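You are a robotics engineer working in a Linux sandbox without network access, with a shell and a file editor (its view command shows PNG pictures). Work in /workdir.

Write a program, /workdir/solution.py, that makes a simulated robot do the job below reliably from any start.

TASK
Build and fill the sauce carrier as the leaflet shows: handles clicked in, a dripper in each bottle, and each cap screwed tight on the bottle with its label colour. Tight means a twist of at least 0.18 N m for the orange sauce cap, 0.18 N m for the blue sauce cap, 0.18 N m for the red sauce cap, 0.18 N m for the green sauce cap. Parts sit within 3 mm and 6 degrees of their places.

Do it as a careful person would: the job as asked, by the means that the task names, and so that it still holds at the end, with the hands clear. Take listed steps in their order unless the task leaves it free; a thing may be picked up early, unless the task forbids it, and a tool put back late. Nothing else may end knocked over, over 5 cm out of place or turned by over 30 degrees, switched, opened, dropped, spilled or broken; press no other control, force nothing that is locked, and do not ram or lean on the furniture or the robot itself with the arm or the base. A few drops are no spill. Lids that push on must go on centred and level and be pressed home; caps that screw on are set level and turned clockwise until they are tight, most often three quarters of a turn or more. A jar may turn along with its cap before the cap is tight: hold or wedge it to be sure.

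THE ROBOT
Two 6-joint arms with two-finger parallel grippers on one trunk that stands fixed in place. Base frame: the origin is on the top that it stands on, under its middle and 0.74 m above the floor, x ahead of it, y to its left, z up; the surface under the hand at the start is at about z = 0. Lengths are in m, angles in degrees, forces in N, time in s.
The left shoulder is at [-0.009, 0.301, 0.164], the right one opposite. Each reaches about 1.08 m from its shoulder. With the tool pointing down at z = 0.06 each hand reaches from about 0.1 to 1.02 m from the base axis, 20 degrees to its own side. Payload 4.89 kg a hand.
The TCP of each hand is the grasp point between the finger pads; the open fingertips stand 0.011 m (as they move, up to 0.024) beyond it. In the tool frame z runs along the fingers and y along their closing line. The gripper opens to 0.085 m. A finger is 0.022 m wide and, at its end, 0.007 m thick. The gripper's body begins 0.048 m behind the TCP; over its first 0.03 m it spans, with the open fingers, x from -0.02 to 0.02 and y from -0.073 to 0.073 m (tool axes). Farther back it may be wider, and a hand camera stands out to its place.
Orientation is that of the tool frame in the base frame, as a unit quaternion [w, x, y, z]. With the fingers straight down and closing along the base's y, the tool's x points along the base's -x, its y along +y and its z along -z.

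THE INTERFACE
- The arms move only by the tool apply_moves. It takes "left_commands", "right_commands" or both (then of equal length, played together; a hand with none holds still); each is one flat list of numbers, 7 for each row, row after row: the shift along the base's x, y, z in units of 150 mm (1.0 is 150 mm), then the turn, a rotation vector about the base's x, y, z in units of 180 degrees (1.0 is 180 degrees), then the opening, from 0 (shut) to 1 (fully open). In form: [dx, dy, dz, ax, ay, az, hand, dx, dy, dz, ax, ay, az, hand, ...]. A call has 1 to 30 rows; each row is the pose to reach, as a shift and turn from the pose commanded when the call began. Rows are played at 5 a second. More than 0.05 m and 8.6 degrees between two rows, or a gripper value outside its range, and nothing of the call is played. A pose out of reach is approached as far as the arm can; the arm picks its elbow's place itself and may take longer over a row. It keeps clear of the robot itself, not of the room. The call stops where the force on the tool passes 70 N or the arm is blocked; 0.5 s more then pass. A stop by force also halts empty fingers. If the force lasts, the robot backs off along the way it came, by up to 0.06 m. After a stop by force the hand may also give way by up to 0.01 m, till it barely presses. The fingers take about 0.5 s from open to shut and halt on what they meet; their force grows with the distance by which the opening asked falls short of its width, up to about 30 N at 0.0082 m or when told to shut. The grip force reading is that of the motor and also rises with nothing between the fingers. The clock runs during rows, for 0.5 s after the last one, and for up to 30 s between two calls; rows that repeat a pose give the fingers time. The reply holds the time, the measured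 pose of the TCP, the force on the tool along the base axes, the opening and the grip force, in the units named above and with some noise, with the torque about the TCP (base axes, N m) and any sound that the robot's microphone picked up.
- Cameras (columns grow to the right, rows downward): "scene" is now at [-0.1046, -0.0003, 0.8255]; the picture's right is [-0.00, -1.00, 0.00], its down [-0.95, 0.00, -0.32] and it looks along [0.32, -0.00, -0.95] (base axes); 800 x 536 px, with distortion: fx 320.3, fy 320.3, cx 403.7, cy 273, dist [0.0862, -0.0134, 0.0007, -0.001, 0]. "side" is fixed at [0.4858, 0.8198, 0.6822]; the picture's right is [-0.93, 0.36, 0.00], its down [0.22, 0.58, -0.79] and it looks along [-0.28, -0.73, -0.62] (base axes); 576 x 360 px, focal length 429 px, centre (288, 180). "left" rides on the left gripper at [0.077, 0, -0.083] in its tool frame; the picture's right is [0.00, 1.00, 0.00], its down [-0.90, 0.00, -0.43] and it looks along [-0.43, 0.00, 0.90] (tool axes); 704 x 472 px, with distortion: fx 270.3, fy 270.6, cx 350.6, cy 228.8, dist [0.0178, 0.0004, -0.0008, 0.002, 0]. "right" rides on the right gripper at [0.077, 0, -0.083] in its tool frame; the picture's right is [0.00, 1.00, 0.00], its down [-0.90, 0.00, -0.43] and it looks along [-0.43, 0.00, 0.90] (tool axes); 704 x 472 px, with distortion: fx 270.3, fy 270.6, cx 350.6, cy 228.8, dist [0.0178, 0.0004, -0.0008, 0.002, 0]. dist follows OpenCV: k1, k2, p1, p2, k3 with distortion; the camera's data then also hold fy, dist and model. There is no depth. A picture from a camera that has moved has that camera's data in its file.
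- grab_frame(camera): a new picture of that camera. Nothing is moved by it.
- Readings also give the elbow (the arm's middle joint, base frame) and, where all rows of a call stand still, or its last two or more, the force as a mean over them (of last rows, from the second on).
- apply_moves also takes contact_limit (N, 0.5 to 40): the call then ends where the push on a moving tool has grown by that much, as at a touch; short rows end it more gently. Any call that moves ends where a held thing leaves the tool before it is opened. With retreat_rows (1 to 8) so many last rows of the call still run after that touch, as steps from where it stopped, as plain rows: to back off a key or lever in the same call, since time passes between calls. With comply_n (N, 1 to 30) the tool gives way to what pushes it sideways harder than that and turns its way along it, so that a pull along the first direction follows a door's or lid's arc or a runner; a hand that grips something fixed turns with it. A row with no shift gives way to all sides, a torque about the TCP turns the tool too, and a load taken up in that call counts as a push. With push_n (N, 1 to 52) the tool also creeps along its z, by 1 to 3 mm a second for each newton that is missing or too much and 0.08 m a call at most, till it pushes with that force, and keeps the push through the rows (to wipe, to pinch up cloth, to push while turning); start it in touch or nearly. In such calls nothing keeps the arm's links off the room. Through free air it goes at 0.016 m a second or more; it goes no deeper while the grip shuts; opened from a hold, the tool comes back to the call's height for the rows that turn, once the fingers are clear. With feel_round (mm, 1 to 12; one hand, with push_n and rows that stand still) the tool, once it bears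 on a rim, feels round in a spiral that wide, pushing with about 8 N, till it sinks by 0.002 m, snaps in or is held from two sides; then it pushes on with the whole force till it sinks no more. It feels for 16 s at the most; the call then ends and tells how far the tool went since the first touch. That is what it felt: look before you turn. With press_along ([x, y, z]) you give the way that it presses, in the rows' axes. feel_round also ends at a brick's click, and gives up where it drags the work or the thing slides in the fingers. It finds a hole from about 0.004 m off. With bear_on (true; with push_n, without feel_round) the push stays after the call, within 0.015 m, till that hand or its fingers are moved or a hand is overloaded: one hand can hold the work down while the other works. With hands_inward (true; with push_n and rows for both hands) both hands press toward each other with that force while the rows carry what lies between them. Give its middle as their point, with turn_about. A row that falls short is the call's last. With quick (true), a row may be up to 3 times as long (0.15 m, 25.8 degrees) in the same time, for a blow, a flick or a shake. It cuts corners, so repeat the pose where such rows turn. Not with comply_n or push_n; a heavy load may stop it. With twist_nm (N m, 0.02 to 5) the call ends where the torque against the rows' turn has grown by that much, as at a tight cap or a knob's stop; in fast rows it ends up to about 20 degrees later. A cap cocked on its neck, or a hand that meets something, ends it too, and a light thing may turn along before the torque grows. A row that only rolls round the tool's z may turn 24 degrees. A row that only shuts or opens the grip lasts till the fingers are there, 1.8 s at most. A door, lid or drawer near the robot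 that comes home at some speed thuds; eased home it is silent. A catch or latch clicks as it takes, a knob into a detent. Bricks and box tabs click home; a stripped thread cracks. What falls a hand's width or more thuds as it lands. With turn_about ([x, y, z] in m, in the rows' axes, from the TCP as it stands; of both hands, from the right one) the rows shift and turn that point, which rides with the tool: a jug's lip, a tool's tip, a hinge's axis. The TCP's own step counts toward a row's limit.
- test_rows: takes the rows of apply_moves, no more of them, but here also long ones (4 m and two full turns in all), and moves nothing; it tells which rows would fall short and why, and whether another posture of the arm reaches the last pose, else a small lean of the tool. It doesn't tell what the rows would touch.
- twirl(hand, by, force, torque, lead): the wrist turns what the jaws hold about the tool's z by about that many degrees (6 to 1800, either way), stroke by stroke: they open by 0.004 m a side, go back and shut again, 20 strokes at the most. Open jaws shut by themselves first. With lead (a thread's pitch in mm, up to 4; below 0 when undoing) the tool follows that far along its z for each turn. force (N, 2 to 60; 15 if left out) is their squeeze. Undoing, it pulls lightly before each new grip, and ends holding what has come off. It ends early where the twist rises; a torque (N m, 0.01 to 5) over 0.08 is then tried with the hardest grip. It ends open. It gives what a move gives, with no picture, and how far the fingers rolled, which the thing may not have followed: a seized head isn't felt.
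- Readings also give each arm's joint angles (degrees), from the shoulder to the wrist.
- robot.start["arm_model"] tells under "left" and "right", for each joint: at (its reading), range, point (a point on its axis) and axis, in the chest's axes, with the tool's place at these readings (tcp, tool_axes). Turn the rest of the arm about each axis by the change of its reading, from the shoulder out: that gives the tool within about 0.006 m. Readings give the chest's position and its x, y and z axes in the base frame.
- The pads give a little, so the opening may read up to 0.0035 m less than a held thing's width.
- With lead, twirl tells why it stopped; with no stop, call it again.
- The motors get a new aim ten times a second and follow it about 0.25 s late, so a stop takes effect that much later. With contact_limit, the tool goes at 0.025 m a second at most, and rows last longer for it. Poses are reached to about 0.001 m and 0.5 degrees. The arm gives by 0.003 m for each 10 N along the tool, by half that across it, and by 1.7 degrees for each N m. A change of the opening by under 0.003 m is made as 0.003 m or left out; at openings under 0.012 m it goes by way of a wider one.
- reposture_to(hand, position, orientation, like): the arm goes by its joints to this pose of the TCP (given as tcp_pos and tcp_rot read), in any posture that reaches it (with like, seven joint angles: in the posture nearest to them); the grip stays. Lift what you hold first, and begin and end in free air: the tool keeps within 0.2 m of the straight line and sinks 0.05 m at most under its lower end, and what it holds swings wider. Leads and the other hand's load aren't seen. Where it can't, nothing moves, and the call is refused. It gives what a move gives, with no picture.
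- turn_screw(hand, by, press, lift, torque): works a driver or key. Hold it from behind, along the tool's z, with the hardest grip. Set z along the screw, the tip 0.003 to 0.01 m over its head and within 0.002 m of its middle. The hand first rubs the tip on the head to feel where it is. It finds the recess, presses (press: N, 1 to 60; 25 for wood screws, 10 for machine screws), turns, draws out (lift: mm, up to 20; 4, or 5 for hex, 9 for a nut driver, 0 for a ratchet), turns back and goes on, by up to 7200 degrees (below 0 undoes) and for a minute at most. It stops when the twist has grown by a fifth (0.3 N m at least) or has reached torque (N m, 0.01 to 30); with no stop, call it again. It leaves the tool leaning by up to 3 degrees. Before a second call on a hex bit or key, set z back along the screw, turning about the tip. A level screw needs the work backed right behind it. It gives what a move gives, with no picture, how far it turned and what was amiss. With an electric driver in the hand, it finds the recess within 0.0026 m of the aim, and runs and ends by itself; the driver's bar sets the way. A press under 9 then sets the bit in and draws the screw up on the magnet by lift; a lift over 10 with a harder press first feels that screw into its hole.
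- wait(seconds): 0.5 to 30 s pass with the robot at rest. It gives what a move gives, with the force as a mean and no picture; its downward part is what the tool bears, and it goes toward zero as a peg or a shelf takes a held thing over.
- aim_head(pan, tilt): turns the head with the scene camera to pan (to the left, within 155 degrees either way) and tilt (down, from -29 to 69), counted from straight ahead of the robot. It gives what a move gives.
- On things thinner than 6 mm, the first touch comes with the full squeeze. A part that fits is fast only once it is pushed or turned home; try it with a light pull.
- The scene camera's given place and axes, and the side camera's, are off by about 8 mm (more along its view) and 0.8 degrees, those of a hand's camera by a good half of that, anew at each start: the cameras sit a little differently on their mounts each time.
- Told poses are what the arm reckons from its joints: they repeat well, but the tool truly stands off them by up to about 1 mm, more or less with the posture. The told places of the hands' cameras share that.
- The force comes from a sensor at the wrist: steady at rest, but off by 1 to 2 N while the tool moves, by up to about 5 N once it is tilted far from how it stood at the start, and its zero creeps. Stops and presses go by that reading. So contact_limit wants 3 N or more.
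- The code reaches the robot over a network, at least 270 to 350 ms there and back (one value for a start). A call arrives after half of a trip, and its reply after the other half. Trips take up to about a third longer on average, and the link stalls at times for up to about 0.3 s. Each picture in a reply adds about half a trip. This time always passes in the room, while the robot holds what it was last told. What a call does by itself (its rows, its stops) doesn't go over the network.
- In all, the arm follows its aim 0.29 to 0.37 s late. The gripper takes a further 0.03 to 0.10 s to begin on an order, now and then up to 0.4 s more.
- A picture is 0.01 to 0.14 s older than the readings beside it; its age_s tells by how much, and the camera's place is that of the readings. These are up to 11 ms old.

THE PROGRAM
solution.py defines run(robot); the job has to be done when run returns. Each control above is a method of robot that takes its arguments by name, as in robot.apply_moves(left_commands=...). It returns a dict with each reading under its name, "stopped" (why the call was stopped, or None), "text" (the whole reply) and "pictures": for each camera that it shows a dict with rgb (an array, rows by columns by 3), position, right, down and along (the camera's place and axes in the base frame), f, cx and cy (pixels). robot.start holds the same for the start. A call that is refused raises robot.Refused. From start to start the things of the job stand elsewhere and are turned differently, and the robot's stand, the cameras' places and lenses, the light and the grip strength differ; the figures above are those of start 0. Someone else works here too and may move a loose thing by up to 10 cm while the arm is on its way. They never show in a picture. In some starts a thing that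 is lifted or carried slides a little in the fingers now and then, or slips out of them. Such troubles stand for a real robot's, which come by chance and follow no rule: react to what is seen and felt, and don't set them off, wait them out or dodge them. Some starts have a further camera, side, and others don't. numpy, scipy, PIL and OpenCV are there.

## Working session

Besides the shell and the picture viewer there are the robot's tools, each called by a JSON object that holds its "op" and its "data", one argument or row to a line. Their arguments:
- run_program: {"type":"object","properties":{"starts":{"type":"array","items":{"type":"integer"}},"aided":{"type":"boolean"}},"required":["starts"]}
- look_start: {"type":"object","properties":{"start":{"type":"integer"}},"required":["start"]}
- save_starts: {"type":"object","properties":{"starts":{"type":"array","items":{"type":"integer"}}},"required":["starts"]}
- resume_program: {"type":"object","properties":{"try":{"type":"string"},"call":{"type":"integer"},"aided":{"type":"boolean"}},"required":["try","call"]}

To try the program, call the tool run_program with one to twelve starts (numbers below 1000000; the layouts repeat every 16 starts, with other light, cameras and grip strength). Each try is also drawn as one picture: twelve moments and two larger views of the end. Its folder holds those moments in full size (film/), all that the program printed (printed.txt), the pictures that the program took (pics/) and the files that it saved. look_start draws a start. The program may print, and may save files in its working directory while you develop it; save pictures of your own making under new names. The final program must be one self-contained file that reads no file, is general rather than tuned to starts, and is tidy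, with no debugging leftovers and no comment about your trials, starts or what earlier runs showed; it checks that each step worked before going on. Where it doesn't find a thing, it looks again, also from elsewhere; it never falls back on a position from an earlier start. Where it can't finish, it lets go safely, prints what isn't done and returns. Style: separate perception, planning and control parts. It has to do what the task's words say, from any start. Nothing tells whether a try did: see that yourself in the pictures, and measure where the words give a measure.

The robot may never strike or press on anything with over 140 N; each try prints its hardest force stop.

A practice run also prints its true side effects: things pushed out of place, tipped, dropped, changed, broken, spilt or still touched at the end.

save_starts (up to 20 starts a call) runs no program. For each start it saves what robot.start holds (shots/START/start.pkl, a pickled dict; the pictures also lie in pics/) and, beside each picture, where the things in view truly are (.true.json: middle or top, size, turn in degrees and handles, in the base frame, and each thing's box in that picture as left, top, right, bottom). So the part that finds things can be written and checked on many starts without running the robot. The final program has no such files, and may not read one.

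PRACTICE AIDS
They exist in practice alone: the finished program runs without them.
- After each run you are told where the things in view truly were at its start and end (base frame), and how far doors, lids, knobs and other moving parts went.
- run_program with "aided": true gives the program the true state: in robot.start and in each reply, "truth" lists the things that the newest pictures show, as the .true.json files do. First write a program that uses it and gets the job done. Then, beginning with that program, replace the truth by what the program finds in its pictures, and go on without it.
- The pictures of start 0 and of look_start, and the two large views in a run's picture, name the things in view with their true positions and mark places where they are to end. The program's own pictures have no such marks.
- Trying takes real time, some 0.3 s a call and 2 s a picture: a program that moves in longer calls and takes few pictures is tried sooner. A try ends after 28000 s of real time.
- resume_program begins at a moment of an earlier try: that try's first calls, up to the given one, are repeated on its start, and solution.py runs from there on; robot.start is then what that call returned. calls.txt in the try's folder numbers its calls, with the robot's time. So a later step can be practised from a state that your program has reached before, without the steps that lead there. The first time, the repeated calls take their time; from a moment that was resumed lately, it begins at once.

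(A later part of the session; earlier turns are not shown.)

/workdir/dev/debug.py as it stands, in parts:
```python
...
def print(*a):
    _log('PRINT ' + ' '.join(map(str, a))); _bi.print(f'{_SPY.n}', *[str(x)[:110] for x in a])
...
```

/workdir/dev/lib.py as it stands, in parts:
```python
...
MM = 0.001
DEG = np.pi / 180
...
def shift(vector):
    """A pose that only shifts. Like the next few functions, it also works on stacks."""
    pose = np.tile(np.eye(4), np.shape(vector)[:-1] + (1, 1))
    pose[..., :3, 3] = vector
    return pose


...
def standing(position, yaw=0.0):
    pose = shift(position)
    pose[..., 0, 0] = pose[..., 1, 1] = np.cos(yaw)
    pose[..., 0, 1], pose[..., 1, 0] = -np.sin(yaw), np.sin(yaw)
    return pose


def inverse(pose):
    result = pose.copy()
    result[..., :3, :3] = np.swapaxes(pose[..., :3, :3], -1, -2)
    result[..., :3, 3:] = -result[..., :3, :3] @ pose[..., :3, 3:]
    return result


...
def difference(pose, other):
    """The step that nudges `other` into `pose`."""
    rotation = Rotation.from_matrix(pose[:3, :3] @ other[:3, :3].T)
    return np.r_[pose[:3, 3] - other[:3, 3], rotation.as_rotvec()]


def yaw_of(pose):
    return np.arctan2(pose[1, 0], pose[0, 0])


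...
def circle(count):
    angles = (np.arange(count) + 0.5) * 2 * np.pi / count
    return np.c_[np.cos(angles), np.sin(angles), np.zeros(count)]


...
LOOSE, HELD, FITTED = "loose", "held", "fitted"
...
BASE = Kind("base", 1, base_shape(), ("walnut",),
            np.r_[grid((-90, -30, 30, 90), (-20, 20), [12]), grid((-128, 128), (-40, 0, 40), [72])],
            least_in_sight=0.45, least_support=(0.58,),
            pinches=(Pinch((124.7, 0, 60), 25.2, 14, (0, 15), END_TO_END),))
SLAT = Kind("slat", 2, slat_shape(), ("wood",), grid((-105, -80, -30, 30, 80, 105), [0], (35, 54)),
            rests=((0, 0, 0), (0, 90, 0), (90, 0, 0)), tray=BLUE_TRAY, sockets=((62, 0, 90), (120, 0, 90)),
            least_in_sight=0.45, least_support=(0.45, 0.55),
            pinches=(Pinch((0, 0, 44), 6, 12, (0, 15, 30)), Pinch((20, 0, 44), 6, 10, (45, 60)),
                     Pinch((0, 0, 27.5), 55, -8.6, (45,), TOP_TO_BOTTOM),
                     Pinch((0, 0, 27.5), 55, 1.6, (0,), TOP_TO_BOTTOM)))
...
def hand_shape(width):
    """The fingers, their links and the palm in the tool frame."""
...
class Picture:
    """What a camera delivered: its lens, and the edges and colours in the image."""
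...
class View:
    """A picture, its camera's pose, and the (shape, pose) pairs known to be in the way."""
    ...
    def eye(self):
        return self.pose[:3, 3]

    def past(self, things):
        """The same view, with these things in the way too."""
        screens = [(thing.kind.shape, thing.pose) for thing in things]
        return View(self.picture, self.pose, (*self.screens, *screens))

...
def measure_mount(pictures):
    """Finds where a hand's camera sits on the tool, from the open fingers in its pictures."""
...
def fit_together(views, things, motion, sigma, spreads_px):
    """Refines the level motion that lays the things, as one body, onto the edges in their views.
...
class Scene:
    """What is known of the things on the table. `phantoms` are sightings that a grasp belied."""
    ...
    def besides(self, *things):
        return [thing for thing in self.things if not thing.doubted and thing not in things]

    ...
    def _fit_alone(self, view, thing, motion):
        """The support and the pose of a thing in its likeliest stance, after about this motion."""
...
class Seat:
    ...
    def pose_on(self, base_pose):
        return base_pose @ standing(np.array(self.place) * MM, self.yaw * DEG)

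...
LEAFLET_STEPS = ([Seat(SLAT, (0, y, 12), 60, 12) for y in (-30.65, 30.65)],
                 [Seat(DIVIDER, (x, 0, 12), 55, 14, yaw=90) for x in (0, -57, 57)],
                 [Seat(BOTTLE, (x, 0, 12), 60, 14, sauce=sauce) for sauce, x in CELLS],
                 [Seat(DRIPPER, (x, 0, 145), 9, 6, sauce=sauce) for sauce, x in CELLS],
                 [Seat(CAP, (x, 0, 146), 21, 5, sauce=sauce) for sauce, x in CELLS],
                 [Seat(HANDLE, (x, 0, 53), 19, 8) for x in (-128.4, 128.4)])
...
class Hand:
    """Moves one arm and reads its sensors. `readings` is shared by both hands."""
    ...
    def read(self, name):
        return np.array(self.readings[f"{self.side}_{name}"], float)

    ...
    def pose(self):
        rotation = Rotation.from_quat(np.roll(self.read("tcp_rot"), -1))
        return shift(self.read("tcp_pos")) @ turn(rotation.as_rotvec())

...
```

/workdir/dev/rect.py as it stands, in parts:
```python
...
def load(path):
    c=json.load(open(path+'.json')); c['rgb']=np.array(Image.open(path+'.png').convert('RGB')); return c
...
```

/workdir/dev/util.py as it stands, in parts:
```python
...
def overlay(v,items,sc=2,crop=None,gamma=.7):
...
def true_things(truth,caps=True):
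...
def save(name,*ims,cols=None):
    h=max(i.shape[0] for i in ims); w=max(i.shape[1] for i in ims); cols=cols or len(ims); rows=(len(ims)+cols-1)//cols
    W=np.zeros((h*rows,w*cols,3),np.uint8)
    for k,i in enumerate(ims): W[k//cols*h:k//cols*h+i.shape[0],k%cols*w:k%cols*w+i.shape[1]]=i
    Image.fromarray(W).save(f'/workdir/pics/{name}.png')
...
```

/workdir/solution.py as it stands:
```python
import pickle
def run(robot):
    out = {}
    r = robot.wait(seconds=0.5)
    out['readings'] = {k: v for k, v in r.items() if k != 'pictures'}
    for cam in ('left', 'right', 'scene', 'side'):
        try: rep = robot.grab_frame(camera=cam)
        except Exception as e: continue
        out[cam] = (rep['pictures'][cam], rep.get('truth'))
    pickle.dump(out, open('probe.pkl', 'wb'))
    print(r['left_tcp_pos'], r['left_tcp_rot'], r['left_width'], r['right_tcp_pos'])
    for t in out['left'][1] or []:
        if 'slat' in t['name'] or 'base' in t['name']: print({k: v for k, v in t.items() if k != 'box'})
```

View /workdir/pics/a.png

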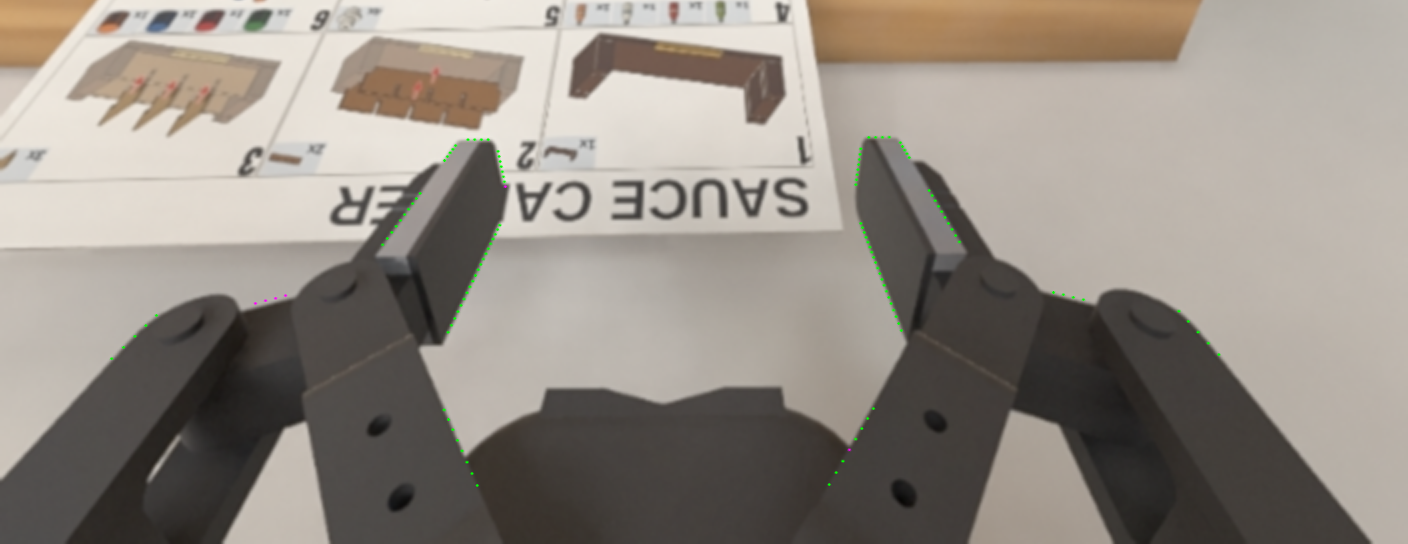

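```bash
cd /workdir/dev; cat > tmp.py <<'E'
from util import *
d=pickle.load(open('/workdir/shots/133/start.pkl','rb'))
M=measure_mount([Picture(d['pictures']['left'])])
p=pickle.load(open(f'/workdir/runs/040_start133/probe.pkl','rb'))
class R: start=d
h=Hand(R,p['readings'],'left'); h.mount=M
pic=Picture(p['left'][0])
view=View(pic,h.pose@M,((hand_shape(h.width),h.pose),))
T=[t for t in true_things(p['left'][1],False) if t.kind in (BASE,SLAT)]
B,s1,s2=T
P0=B.pose=standing([.32,.116,0],-20.5*DEG); s1.pose=LEAFLET_STEPS[0][0].pose_on(B.pose); s1.carrier=B; s1.state=FITTED; s2.state=HELD
s2.pose=standing(np.r_[h.pose[:2,3],.0935],yaw_of(h.pose))
sc=Scene(); sc.things=T
views=[view.past(sc.besides(m)) for m in (B,s1)]
rel=lambda m:(difference(inverse(P0)@m@P0,np.eye(4))/U)[[0,1,5]]
for o in np.r_[[0*Z],circle(4)*3*MM]:
    s,m=fit_together(views,[B,s1],shift(o),4*MM,(2.5,1.4,.8)); s_,m_=fit_together(views[:1],[B],shift(o),4*MM,(2.5,1.4,.8))
    so,po=sc._fit_alone(view,B,m)
    print(o*1000,'joint',round(s,2),rel(m),'then alone',round(so,2),rel(po@inverse(P0)),'| alone',round(s_,2),rel(m_))
s,m=fit_together(views,[B,s1],shift(0*Z),4*MM,(2.5,1.4,.8))
save('a',overlay(views[0],[(BASE.shape,P0)],3,(160,0,420,330)),overlay(views[0],[(BASE.shape,m@P0)],3,(160,0,420,330)))
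E
python tmp.py
```

```text
[0. 0. 0.] joint 0.66 [-0.77 -1.22 -0.51] then alone 0.71 [-0.76 -1.89 -0.77] | alone 0.76 [-0.84  0.1  -0.  ]
[2.12 2.12 0.  ] joint 0.37 [-1.96  3.01  1.81] then alone 0.54 [-1.42  2.84  1.42] | alone 0.76 [-0.85  0.1   0.01]
[-2.12  2.12  0.  ] joint 0.66 [-0.77 -1.22 -0.51] then alone 0.71 [-0.76 -1.89 -0.77] | alone 0.76 [-0.85  0.1   0.  ]
[-2.12 -2.12  0.  ] joint 0.66 [-0.77 -1.22 -0.51] then alone 0.71 [-0.76 -1.89 -0.77] | alone 0.76 [-0.84  0.09 -0.  ]
[ 2.12 -2.12  0.  ] joint 0.66 [-0.77 -1.22 -0.51] then alone 0.71 [-0.76 -1.89 -0.77] | alone 0.16 [ 3.21 -2.18 -1.04]
```

View /workdir/pics/a.png

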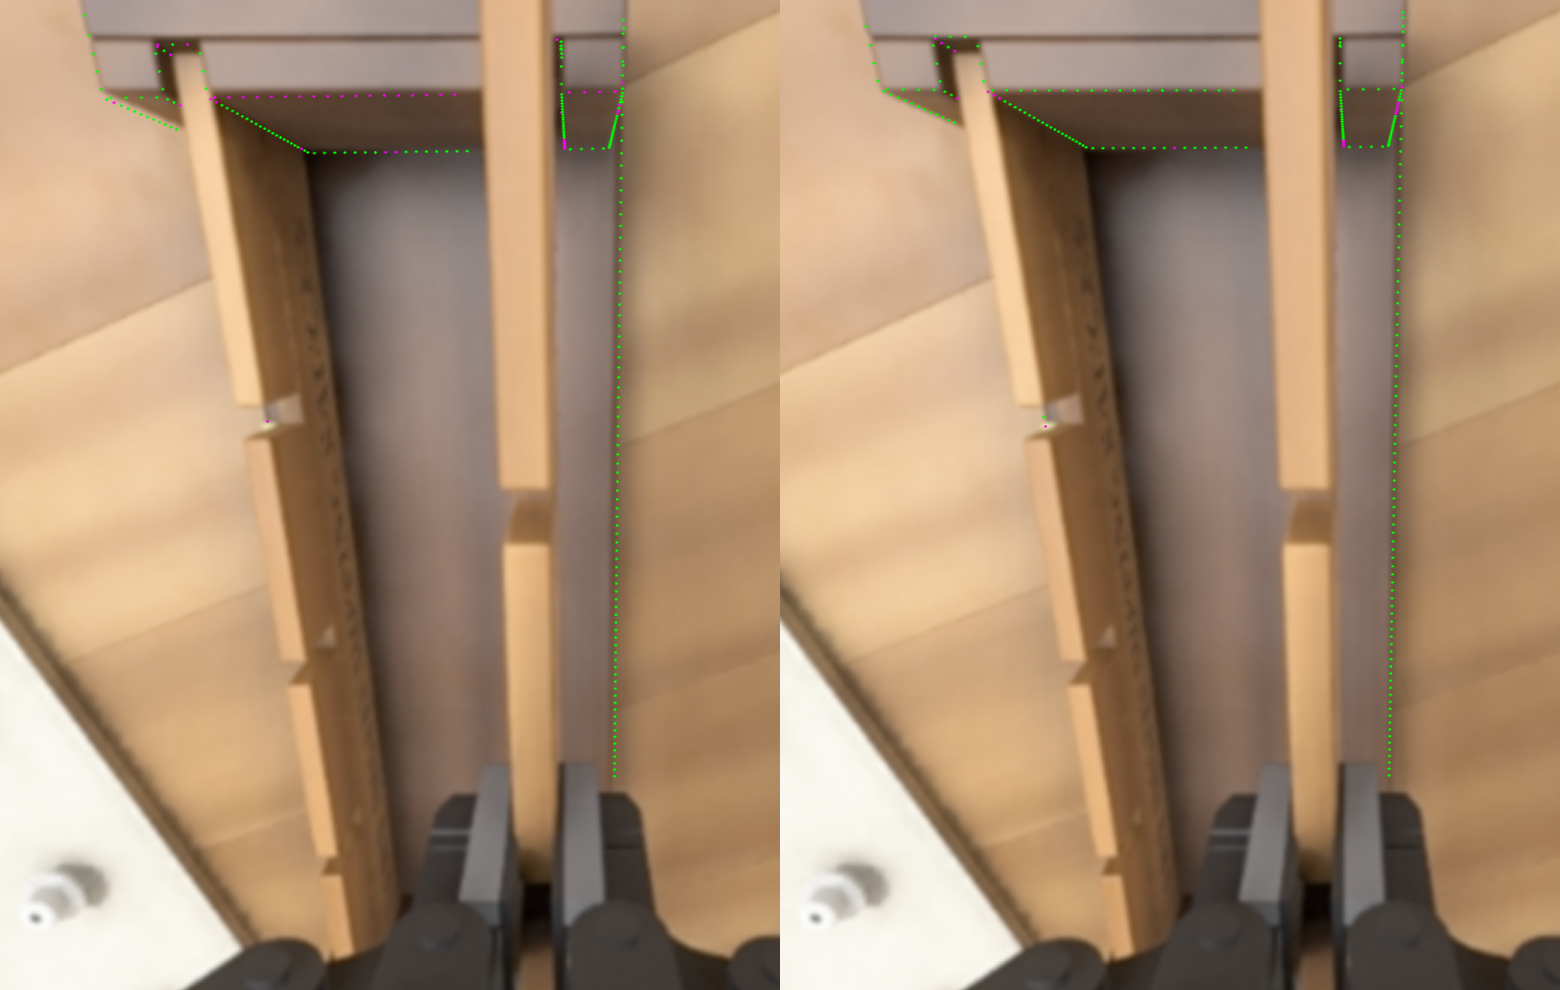

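```bash
cd /workdir; cd dev; cat > t_ins.py <<'E'
import re,glob,sys,collections,numpy as np
C=collections.defaultdict(collections.Counter); E=collections.defaultdict(list)
for f in sorted(sum((glob.glob(f'/workdir/runs/{r}_*/log.txt') for r in sys.argv[1:]),[])):
    cur=None; k=collections.Counter()
    def close():
        if cur:
            C[cur['kind']][cur['n']]+=1
            if cur['n']>2: print(f.split('/')[-2],cur)
    for line in open(f):
        w=line.split()
        if len(w)<3: continue
        if w[2]=='insert':
            close(); kind=re.search(r'(slat|divider|bottle|dripper|cap|handle)',line).group(1); k[kind]+=1
            cur=dict(kind=kind+(str(min(k[kind],2)) if kind=='slat' else ''),n=0,at=w[0],err=[])
        elif w[2] in('pick_up','set_down','find'): close(); cur=None
        elif cur and w[2]=='lower_load' and w[3]!='->': cur['n']+=1
        elif cur and w[2]=='closeup' and 'base' in line and cur['n']==0:
            m=re.search(r' y(-?[\d.]+) .*true-est\[([^\]]*)\] yaw(-?[\d.]+)',line)
            if m:
                y=float(m[1]); e=np.array(m[2].split(),float); a=np.radians(y)
                r=(e[0]*np.cos(a)+e[1]*np.sin(a),-e[0]*np.sin(a)+e[1]*np.cos(a),(float(m[3])-y+90)%180-90)
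                E[cur['kind']].append(r); cur['err']=np.round(r,1).tolist()
    close()
for k in C: print(k,sorted(C[k].items()),'sd',np.round(np.std(E[k],axis=0),2) if E[k] else '', 'max',np.round(np.abs(E[k]).max(axis=0),1) if E[k] else '')
E
python t_ins.py 028 031 033 035
```

```text
028_start65 {'kind': 'handle', 'n': 5, 'at': '627', 'err': [-0.8, 0.9, 0.1]}
028_start74 {'kind': 'cap', 'n': 5, 'at': '492', 'err': []}
028_start76 {'kind': 'cap', 'n': 6, 'at': '564', 'err': []}
031_start83 {'kind': 'cap', 'n': 4, 'at': '408', 'err': []}
031_start86 {'kind': 'cap', 'n': 4, 'at': '463', 'err': []}
033_start208 {'kind': 'cap', 'n': 3, 'at': '595', 'err': []}
033_start212 {'kind': 'cap', 'n': 3, 'at': '776', 'err': []}
033_start215 {'kind': 'cap', 'n': 5, 'at': '430', 'err': []}
033_start217 {'kind': 'cap', 'n': 5, 'at': '386', 'err': []}
033_start221 {'kind': 'slat2', 'n': 3, 'at': '60', 'err': [0.8, -0.3, 0.7]}
033_start221 {'kind': 'divider', 'n': 3, 'at': '91', 'err': [0.4, 0.3, 0.1]}
033_start221 {'kind': 'divider', 'n': 3, 'at': '135', 'err': [1.6, 0.8, 0.1]}
033_start221 {'kind': 'dripper', 'n': 21, 'at': '353', 'err': []}
033_start221 {'kind': 'cap', 'n': 5, 'at': '613', 'err': []}
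035_start224 {'kind': 'cap', 'n': 4, 'at': '477', 'err': []}
035_start224 {'kind': 'handle', 'n': 4, 'at': '735', 'err': [1.2, -0.8, 0.1]}
slat1 [(1, 48)] sd [0.58 0.62 0.33] max [1.2 1.7 0.9]
slat2 [(1, 47), (3, 1)] sd [0.5  0.54 0.4 ] max [1.4 1.7 0.8]
divider [(1, 139), (2, 3), (3, 2)] sd [0.65 0.58 0.32] max [1.7 1.4 0.8]
bottle [(1, 191)] sd [0.7  0.69 0.3 ] max [2.1 2.4 0.7]
dripper [(0, 1), (1, 186), (21, 1)] sd  max 
cap [(1, 167), (2, 3), (3, 2), (4, 3), (5, 4), (6, 1)] sd  max 
handle [(1, 80), (2, 8), (4, 1), (5, 1)] sd [0.65 0.68 0.33] max [1.5 2.1 0.7]
```

```bash
cd /workdir/dev; cat > tmp2.py <<'E'
from util import *
a=np.array(Image.open('/workdir/runs/040_start133/pics/075_left.png').convert('RGB'))
b=np.array(Image.open('/workdir/runs/041_start131/pics/094_left.png').convert('RGB'))
g=lambda im,s:cv2.resize((255*(im/255)**.6).astype(np.uint8),None,fx=s,fy=s,interpolation=cv2.INTER_CUBIC)
save('a',g(a[0:130,300:400],6),g(b[190:385,530:704],4))
print(a[150:200,352:372].mean(axis=0).round().astype(int).T)
E
python tmp2.py
```

```text
[[117 114 112 112 111 109 108 107 107 108 107  92  76  88 102 109 114 120 129 136]
 [ 91  89  88  87  87  85  84  84  84  84  84  69  52  62  73  78  81  85  92  97]
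 [ 80  78  77  76  76  74  73  73  73  73  72  55  35  41  49  51  52  55  61  64]]
```

View /workdir/pics/a.png

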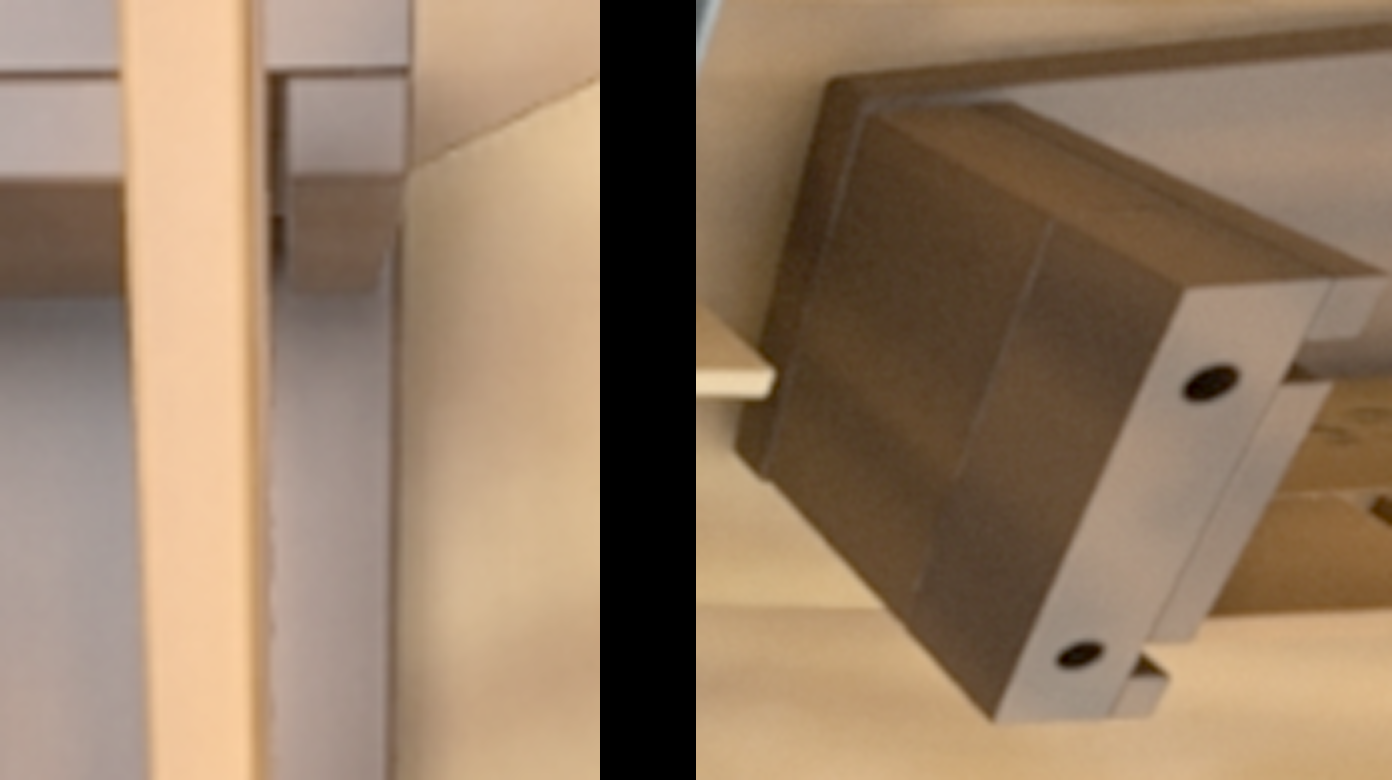

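```bash
cd /workdir; python - <<'E'
import glob,re,collections
C=collections.Counter(); N=0
for d in sorted(glob.glob('/workdir/runs/0*')):
    r=d.split('/')[-1][:3]
    if r in('018','021','023','024','027','030','032','034','040','041') or int(r)<19: continue
    try: t=open(d+'/printed.txt').read()
    except: continue
    N+=1; ok='built and filled' in t
    ks=re.findall(r'the (\w+) slipped',t)
    if r in('025','026'): ks=[k for k in ks if k!='bottle']
    for k in ks: C[k,ok]+=1
    for k in re.findall(r'the (\w+) slid in',t): C['slid '+k,ok]+=1
    if ks and not ok: print(d[-12:],ks)
print(N,sorted(C.items()))
E
for f in runs/02[2568]_*/log.txt runs/03[135]_*/log.txt; do grep -B3 "slipped out" $f | grep -v "^--" | awk -v f=${f:5:12} '/ mv /{m=$0} /PRINT/{split(m,a," "); print f,$1,$6,a[5], m~/contact/?"cl":""; }' ; done | tr '\n' ';' | cut -c1-2500; cat dev/x_topple.py
```

```text
/019_start22 ['bottle']
/020_start17 ['divider']
/020_start18 ['bottle']
/020_start22 ['divider']
/022_start32 ['bottle']
/025_start33 ['slat']
/025_start35 ['divider']
/025_start43 ['divider']
/026_start50 ['divider']
/026_start53 ['divider', 'handle']
/026_start60 ['slat']
029_start108 ['bottle']
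/031_start82 ['dripper']
033_start223 ['slat', 'slat', 'slat', 'bottle']
036_start131 ['slat']
128 [(('bottle', False), 5), (('bottle', True), 8), (('divider', False), 6), (('divider', True), 15), (('dripper', False), 1), (('handle', False), 1), (('handle', True), 3), (('slat', False), 6), (('slat', True), 7)]
022_start32/ 213 bottle n5 ;022_start34/ 69 slat n5 ;022_start38/ 90 divider n5 ;022_start40/ 122 divider n5 ;025_start33/ 51 slat n5 ;025_start33/ 143 bottle n2 ;025_start35/ 117 divider n5 ;025_start35/ 177 bottle n2 ;025_start37/ 195 bottle n2 ;025_start39/ 150 bottle n2 ;025_start39/ 215 bottle n5 ;025_start42/ 192 bottle n2 ;025_start43/ 179 divider n2 ;025_start45/ 86 divider n5 ;025_start45/ 211 bottle n2 ;025_start46/ 55 slat n5 ;025_start46/ 154 bottle n2 ;025_start54/ 167 bottle n2 ;025_start56/ 208 bottle n2 ;025_start57/ 204 bottle n2 ;026_start33/ 170 bottle n2 ;026_start35/ 146 bottle n5 ;026_start35/ 183 bottle n2 ;026_start48/ 247 bottle n2 ;026_start49/ 197 bottle n2 ;026_start50/ 125 divider n5 ;026_start52/ 240 bottle n2 ;026_start53/ 121 divider n5 ;026_start53/ 161 bottle n2 ;026_start53/ 692 handle n17 ;026_start57/ 178 bottle n2 ;026_start58/ 334 bottle n2 ;026_start59/ 114 divider n5 ;026_start59/ 218 bottle n2 ;026_start60/ 68 slat n7 ;028_start70/ 67 slat n5 ;028_start72/ 610 handle n5 ;028_start73/ 676 handle n5 ;031_start82/ 304 dripper n8 ;033_start208 168 divider n5 ;033_start212 65 slat n5 ;033_start212 226 bottle n5 ;033_start214 46 slat n5 ;033_start215 99 divider n5 ;033_start218 160 divider n5 ;033_start218 218 bottle n5 ;033_start221 121 divider n5 ;033_start223 41 slat n5 ;033_start223 81 slat n5 ;033_start223 90 slat n5 ;033_start223 212 bottle n5 ;035_start225 102 divider n5 ;035_start226 58 slat n5 ;035_start226 708 handle n5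 ;035_start230 89 divider n5 ;035_start230 119 divider n5 ;035_start239 176 bottle n5 ;

# ---- development only: topple one bottle at its first lift ----
_pick = Bench.pick_up; _rng = np.random.default_rng(); _TOP = [int(_rng.integers(3))]
def _pick2(self, part, transfer):
    if part.kind is BOTTLE and is_upright(part.pose):
        _TOP[0] -= 1
        if _TOP[0] == -1:
            hand, pose_in_tool = self.hands[transfer.side], self.grasp(part, transfer)
            p0 = hand.pose; hand.glide(raised(p0, 0.035))
            a = _rng.uniform(0, 2 * np.pi); c = shift(part.pose[:3, 3] + 0.095 * Z)
            print('INJECT topple', part.sauce, 'toward', round(a / DEG - 90))
            hand.glide(c @ turn(25 * DEG * np.array([np.cos(a), np.sin(a), 0])) @ inverse(c) @ hand.pose)
            hand.set_opening(0.05); hand.set_opening(0.05); hand.glide(raised(p0, LIFT))
            self.origin = part.pose, part.carrier
            hand.hold(part, pose_in_tool); hand.set_opening(0)
    return _pick(self, part, transfer)
Bench.pick_up = _pick2
```

```bash
cd /workdir; ls; ls dev src; wc -l src/*.py; cat dev/build.sh
```

```text
dev
pics
runs
shots
solution.py
src
start0
truth16.txt
dev:
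build.sh
calib0.pkl
calib0.py
colours.pkl
debug.py
dims.py
dims2.py
dims3.py
final_off.py
handfit.py
hist_off.py
inhand.pkl
lc.sh
lg.sh
lib.py
lint.py
mc1.txt
mini.py
mini2.py
mini3.py
mini4.py
mont.py
mounts.pkl
par.sh
probe.py
rect.py
resume.sh
show_views.py
slides.py
solution_029.py
solution_036.py
stats.py
sub.py
t_133.py
t_bot.py
t_bundle.py
t_close.py
t_close2.py
t_col.py
t_det.py
t_drip.py
t_drip2.py
t_drip3.py
t_ends.py
t_hand3.py
t_handle.py
t_hole.py
t_inhand.py
t_inhand2.py
t_ins.py
t_last.py
t_lean.py
t_mc.py
t_mount.py
t_plan.py
t_plate.py
t_post.py
t_rack.py
t_relay.py
t_scene.py
t_slide.py
t_slide2.py
t_thr.py
t_thr2.py
t_tint.py
t_tint2.py
t_wall.py
tmp.py
tmp2.py
twists.py
util.py
x_topple.py

src:
a_head.py
b_geometry.py
c_kit.py
d_vision.py
e_finding.py
f_arm.py
g_plans.py
h_hand.py
i_job.py
    22 src/a_head.py
   268 src/b_geometry.py
   287 src/c_kit.py
   267 src/d_vision.py
   401 src/e_finding.py
   236 src/f_arm.py
   365 src/g_plans.py
   231 src/h_hand.py
   485 src/i_job.py
  2562 total
#!/bin/bash
# build.sh        -> dev/lib.py only;  build.sh debug [extra.py] -> solution.py with logging;  build.sh final -> clean solution.py
cd /workdir; cat src/[a-z]_*.py > dev/lib.py
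if [ "$1" = debug ]; then cat dev/lib.py dev/debug.py $2 > solution.py; fi
if [ "$1" = final ]; then cp dev/lib.py solution.py; fi
python -c "import ast;ast.parse(open('/workdir/dev/lib.py').read())"
```

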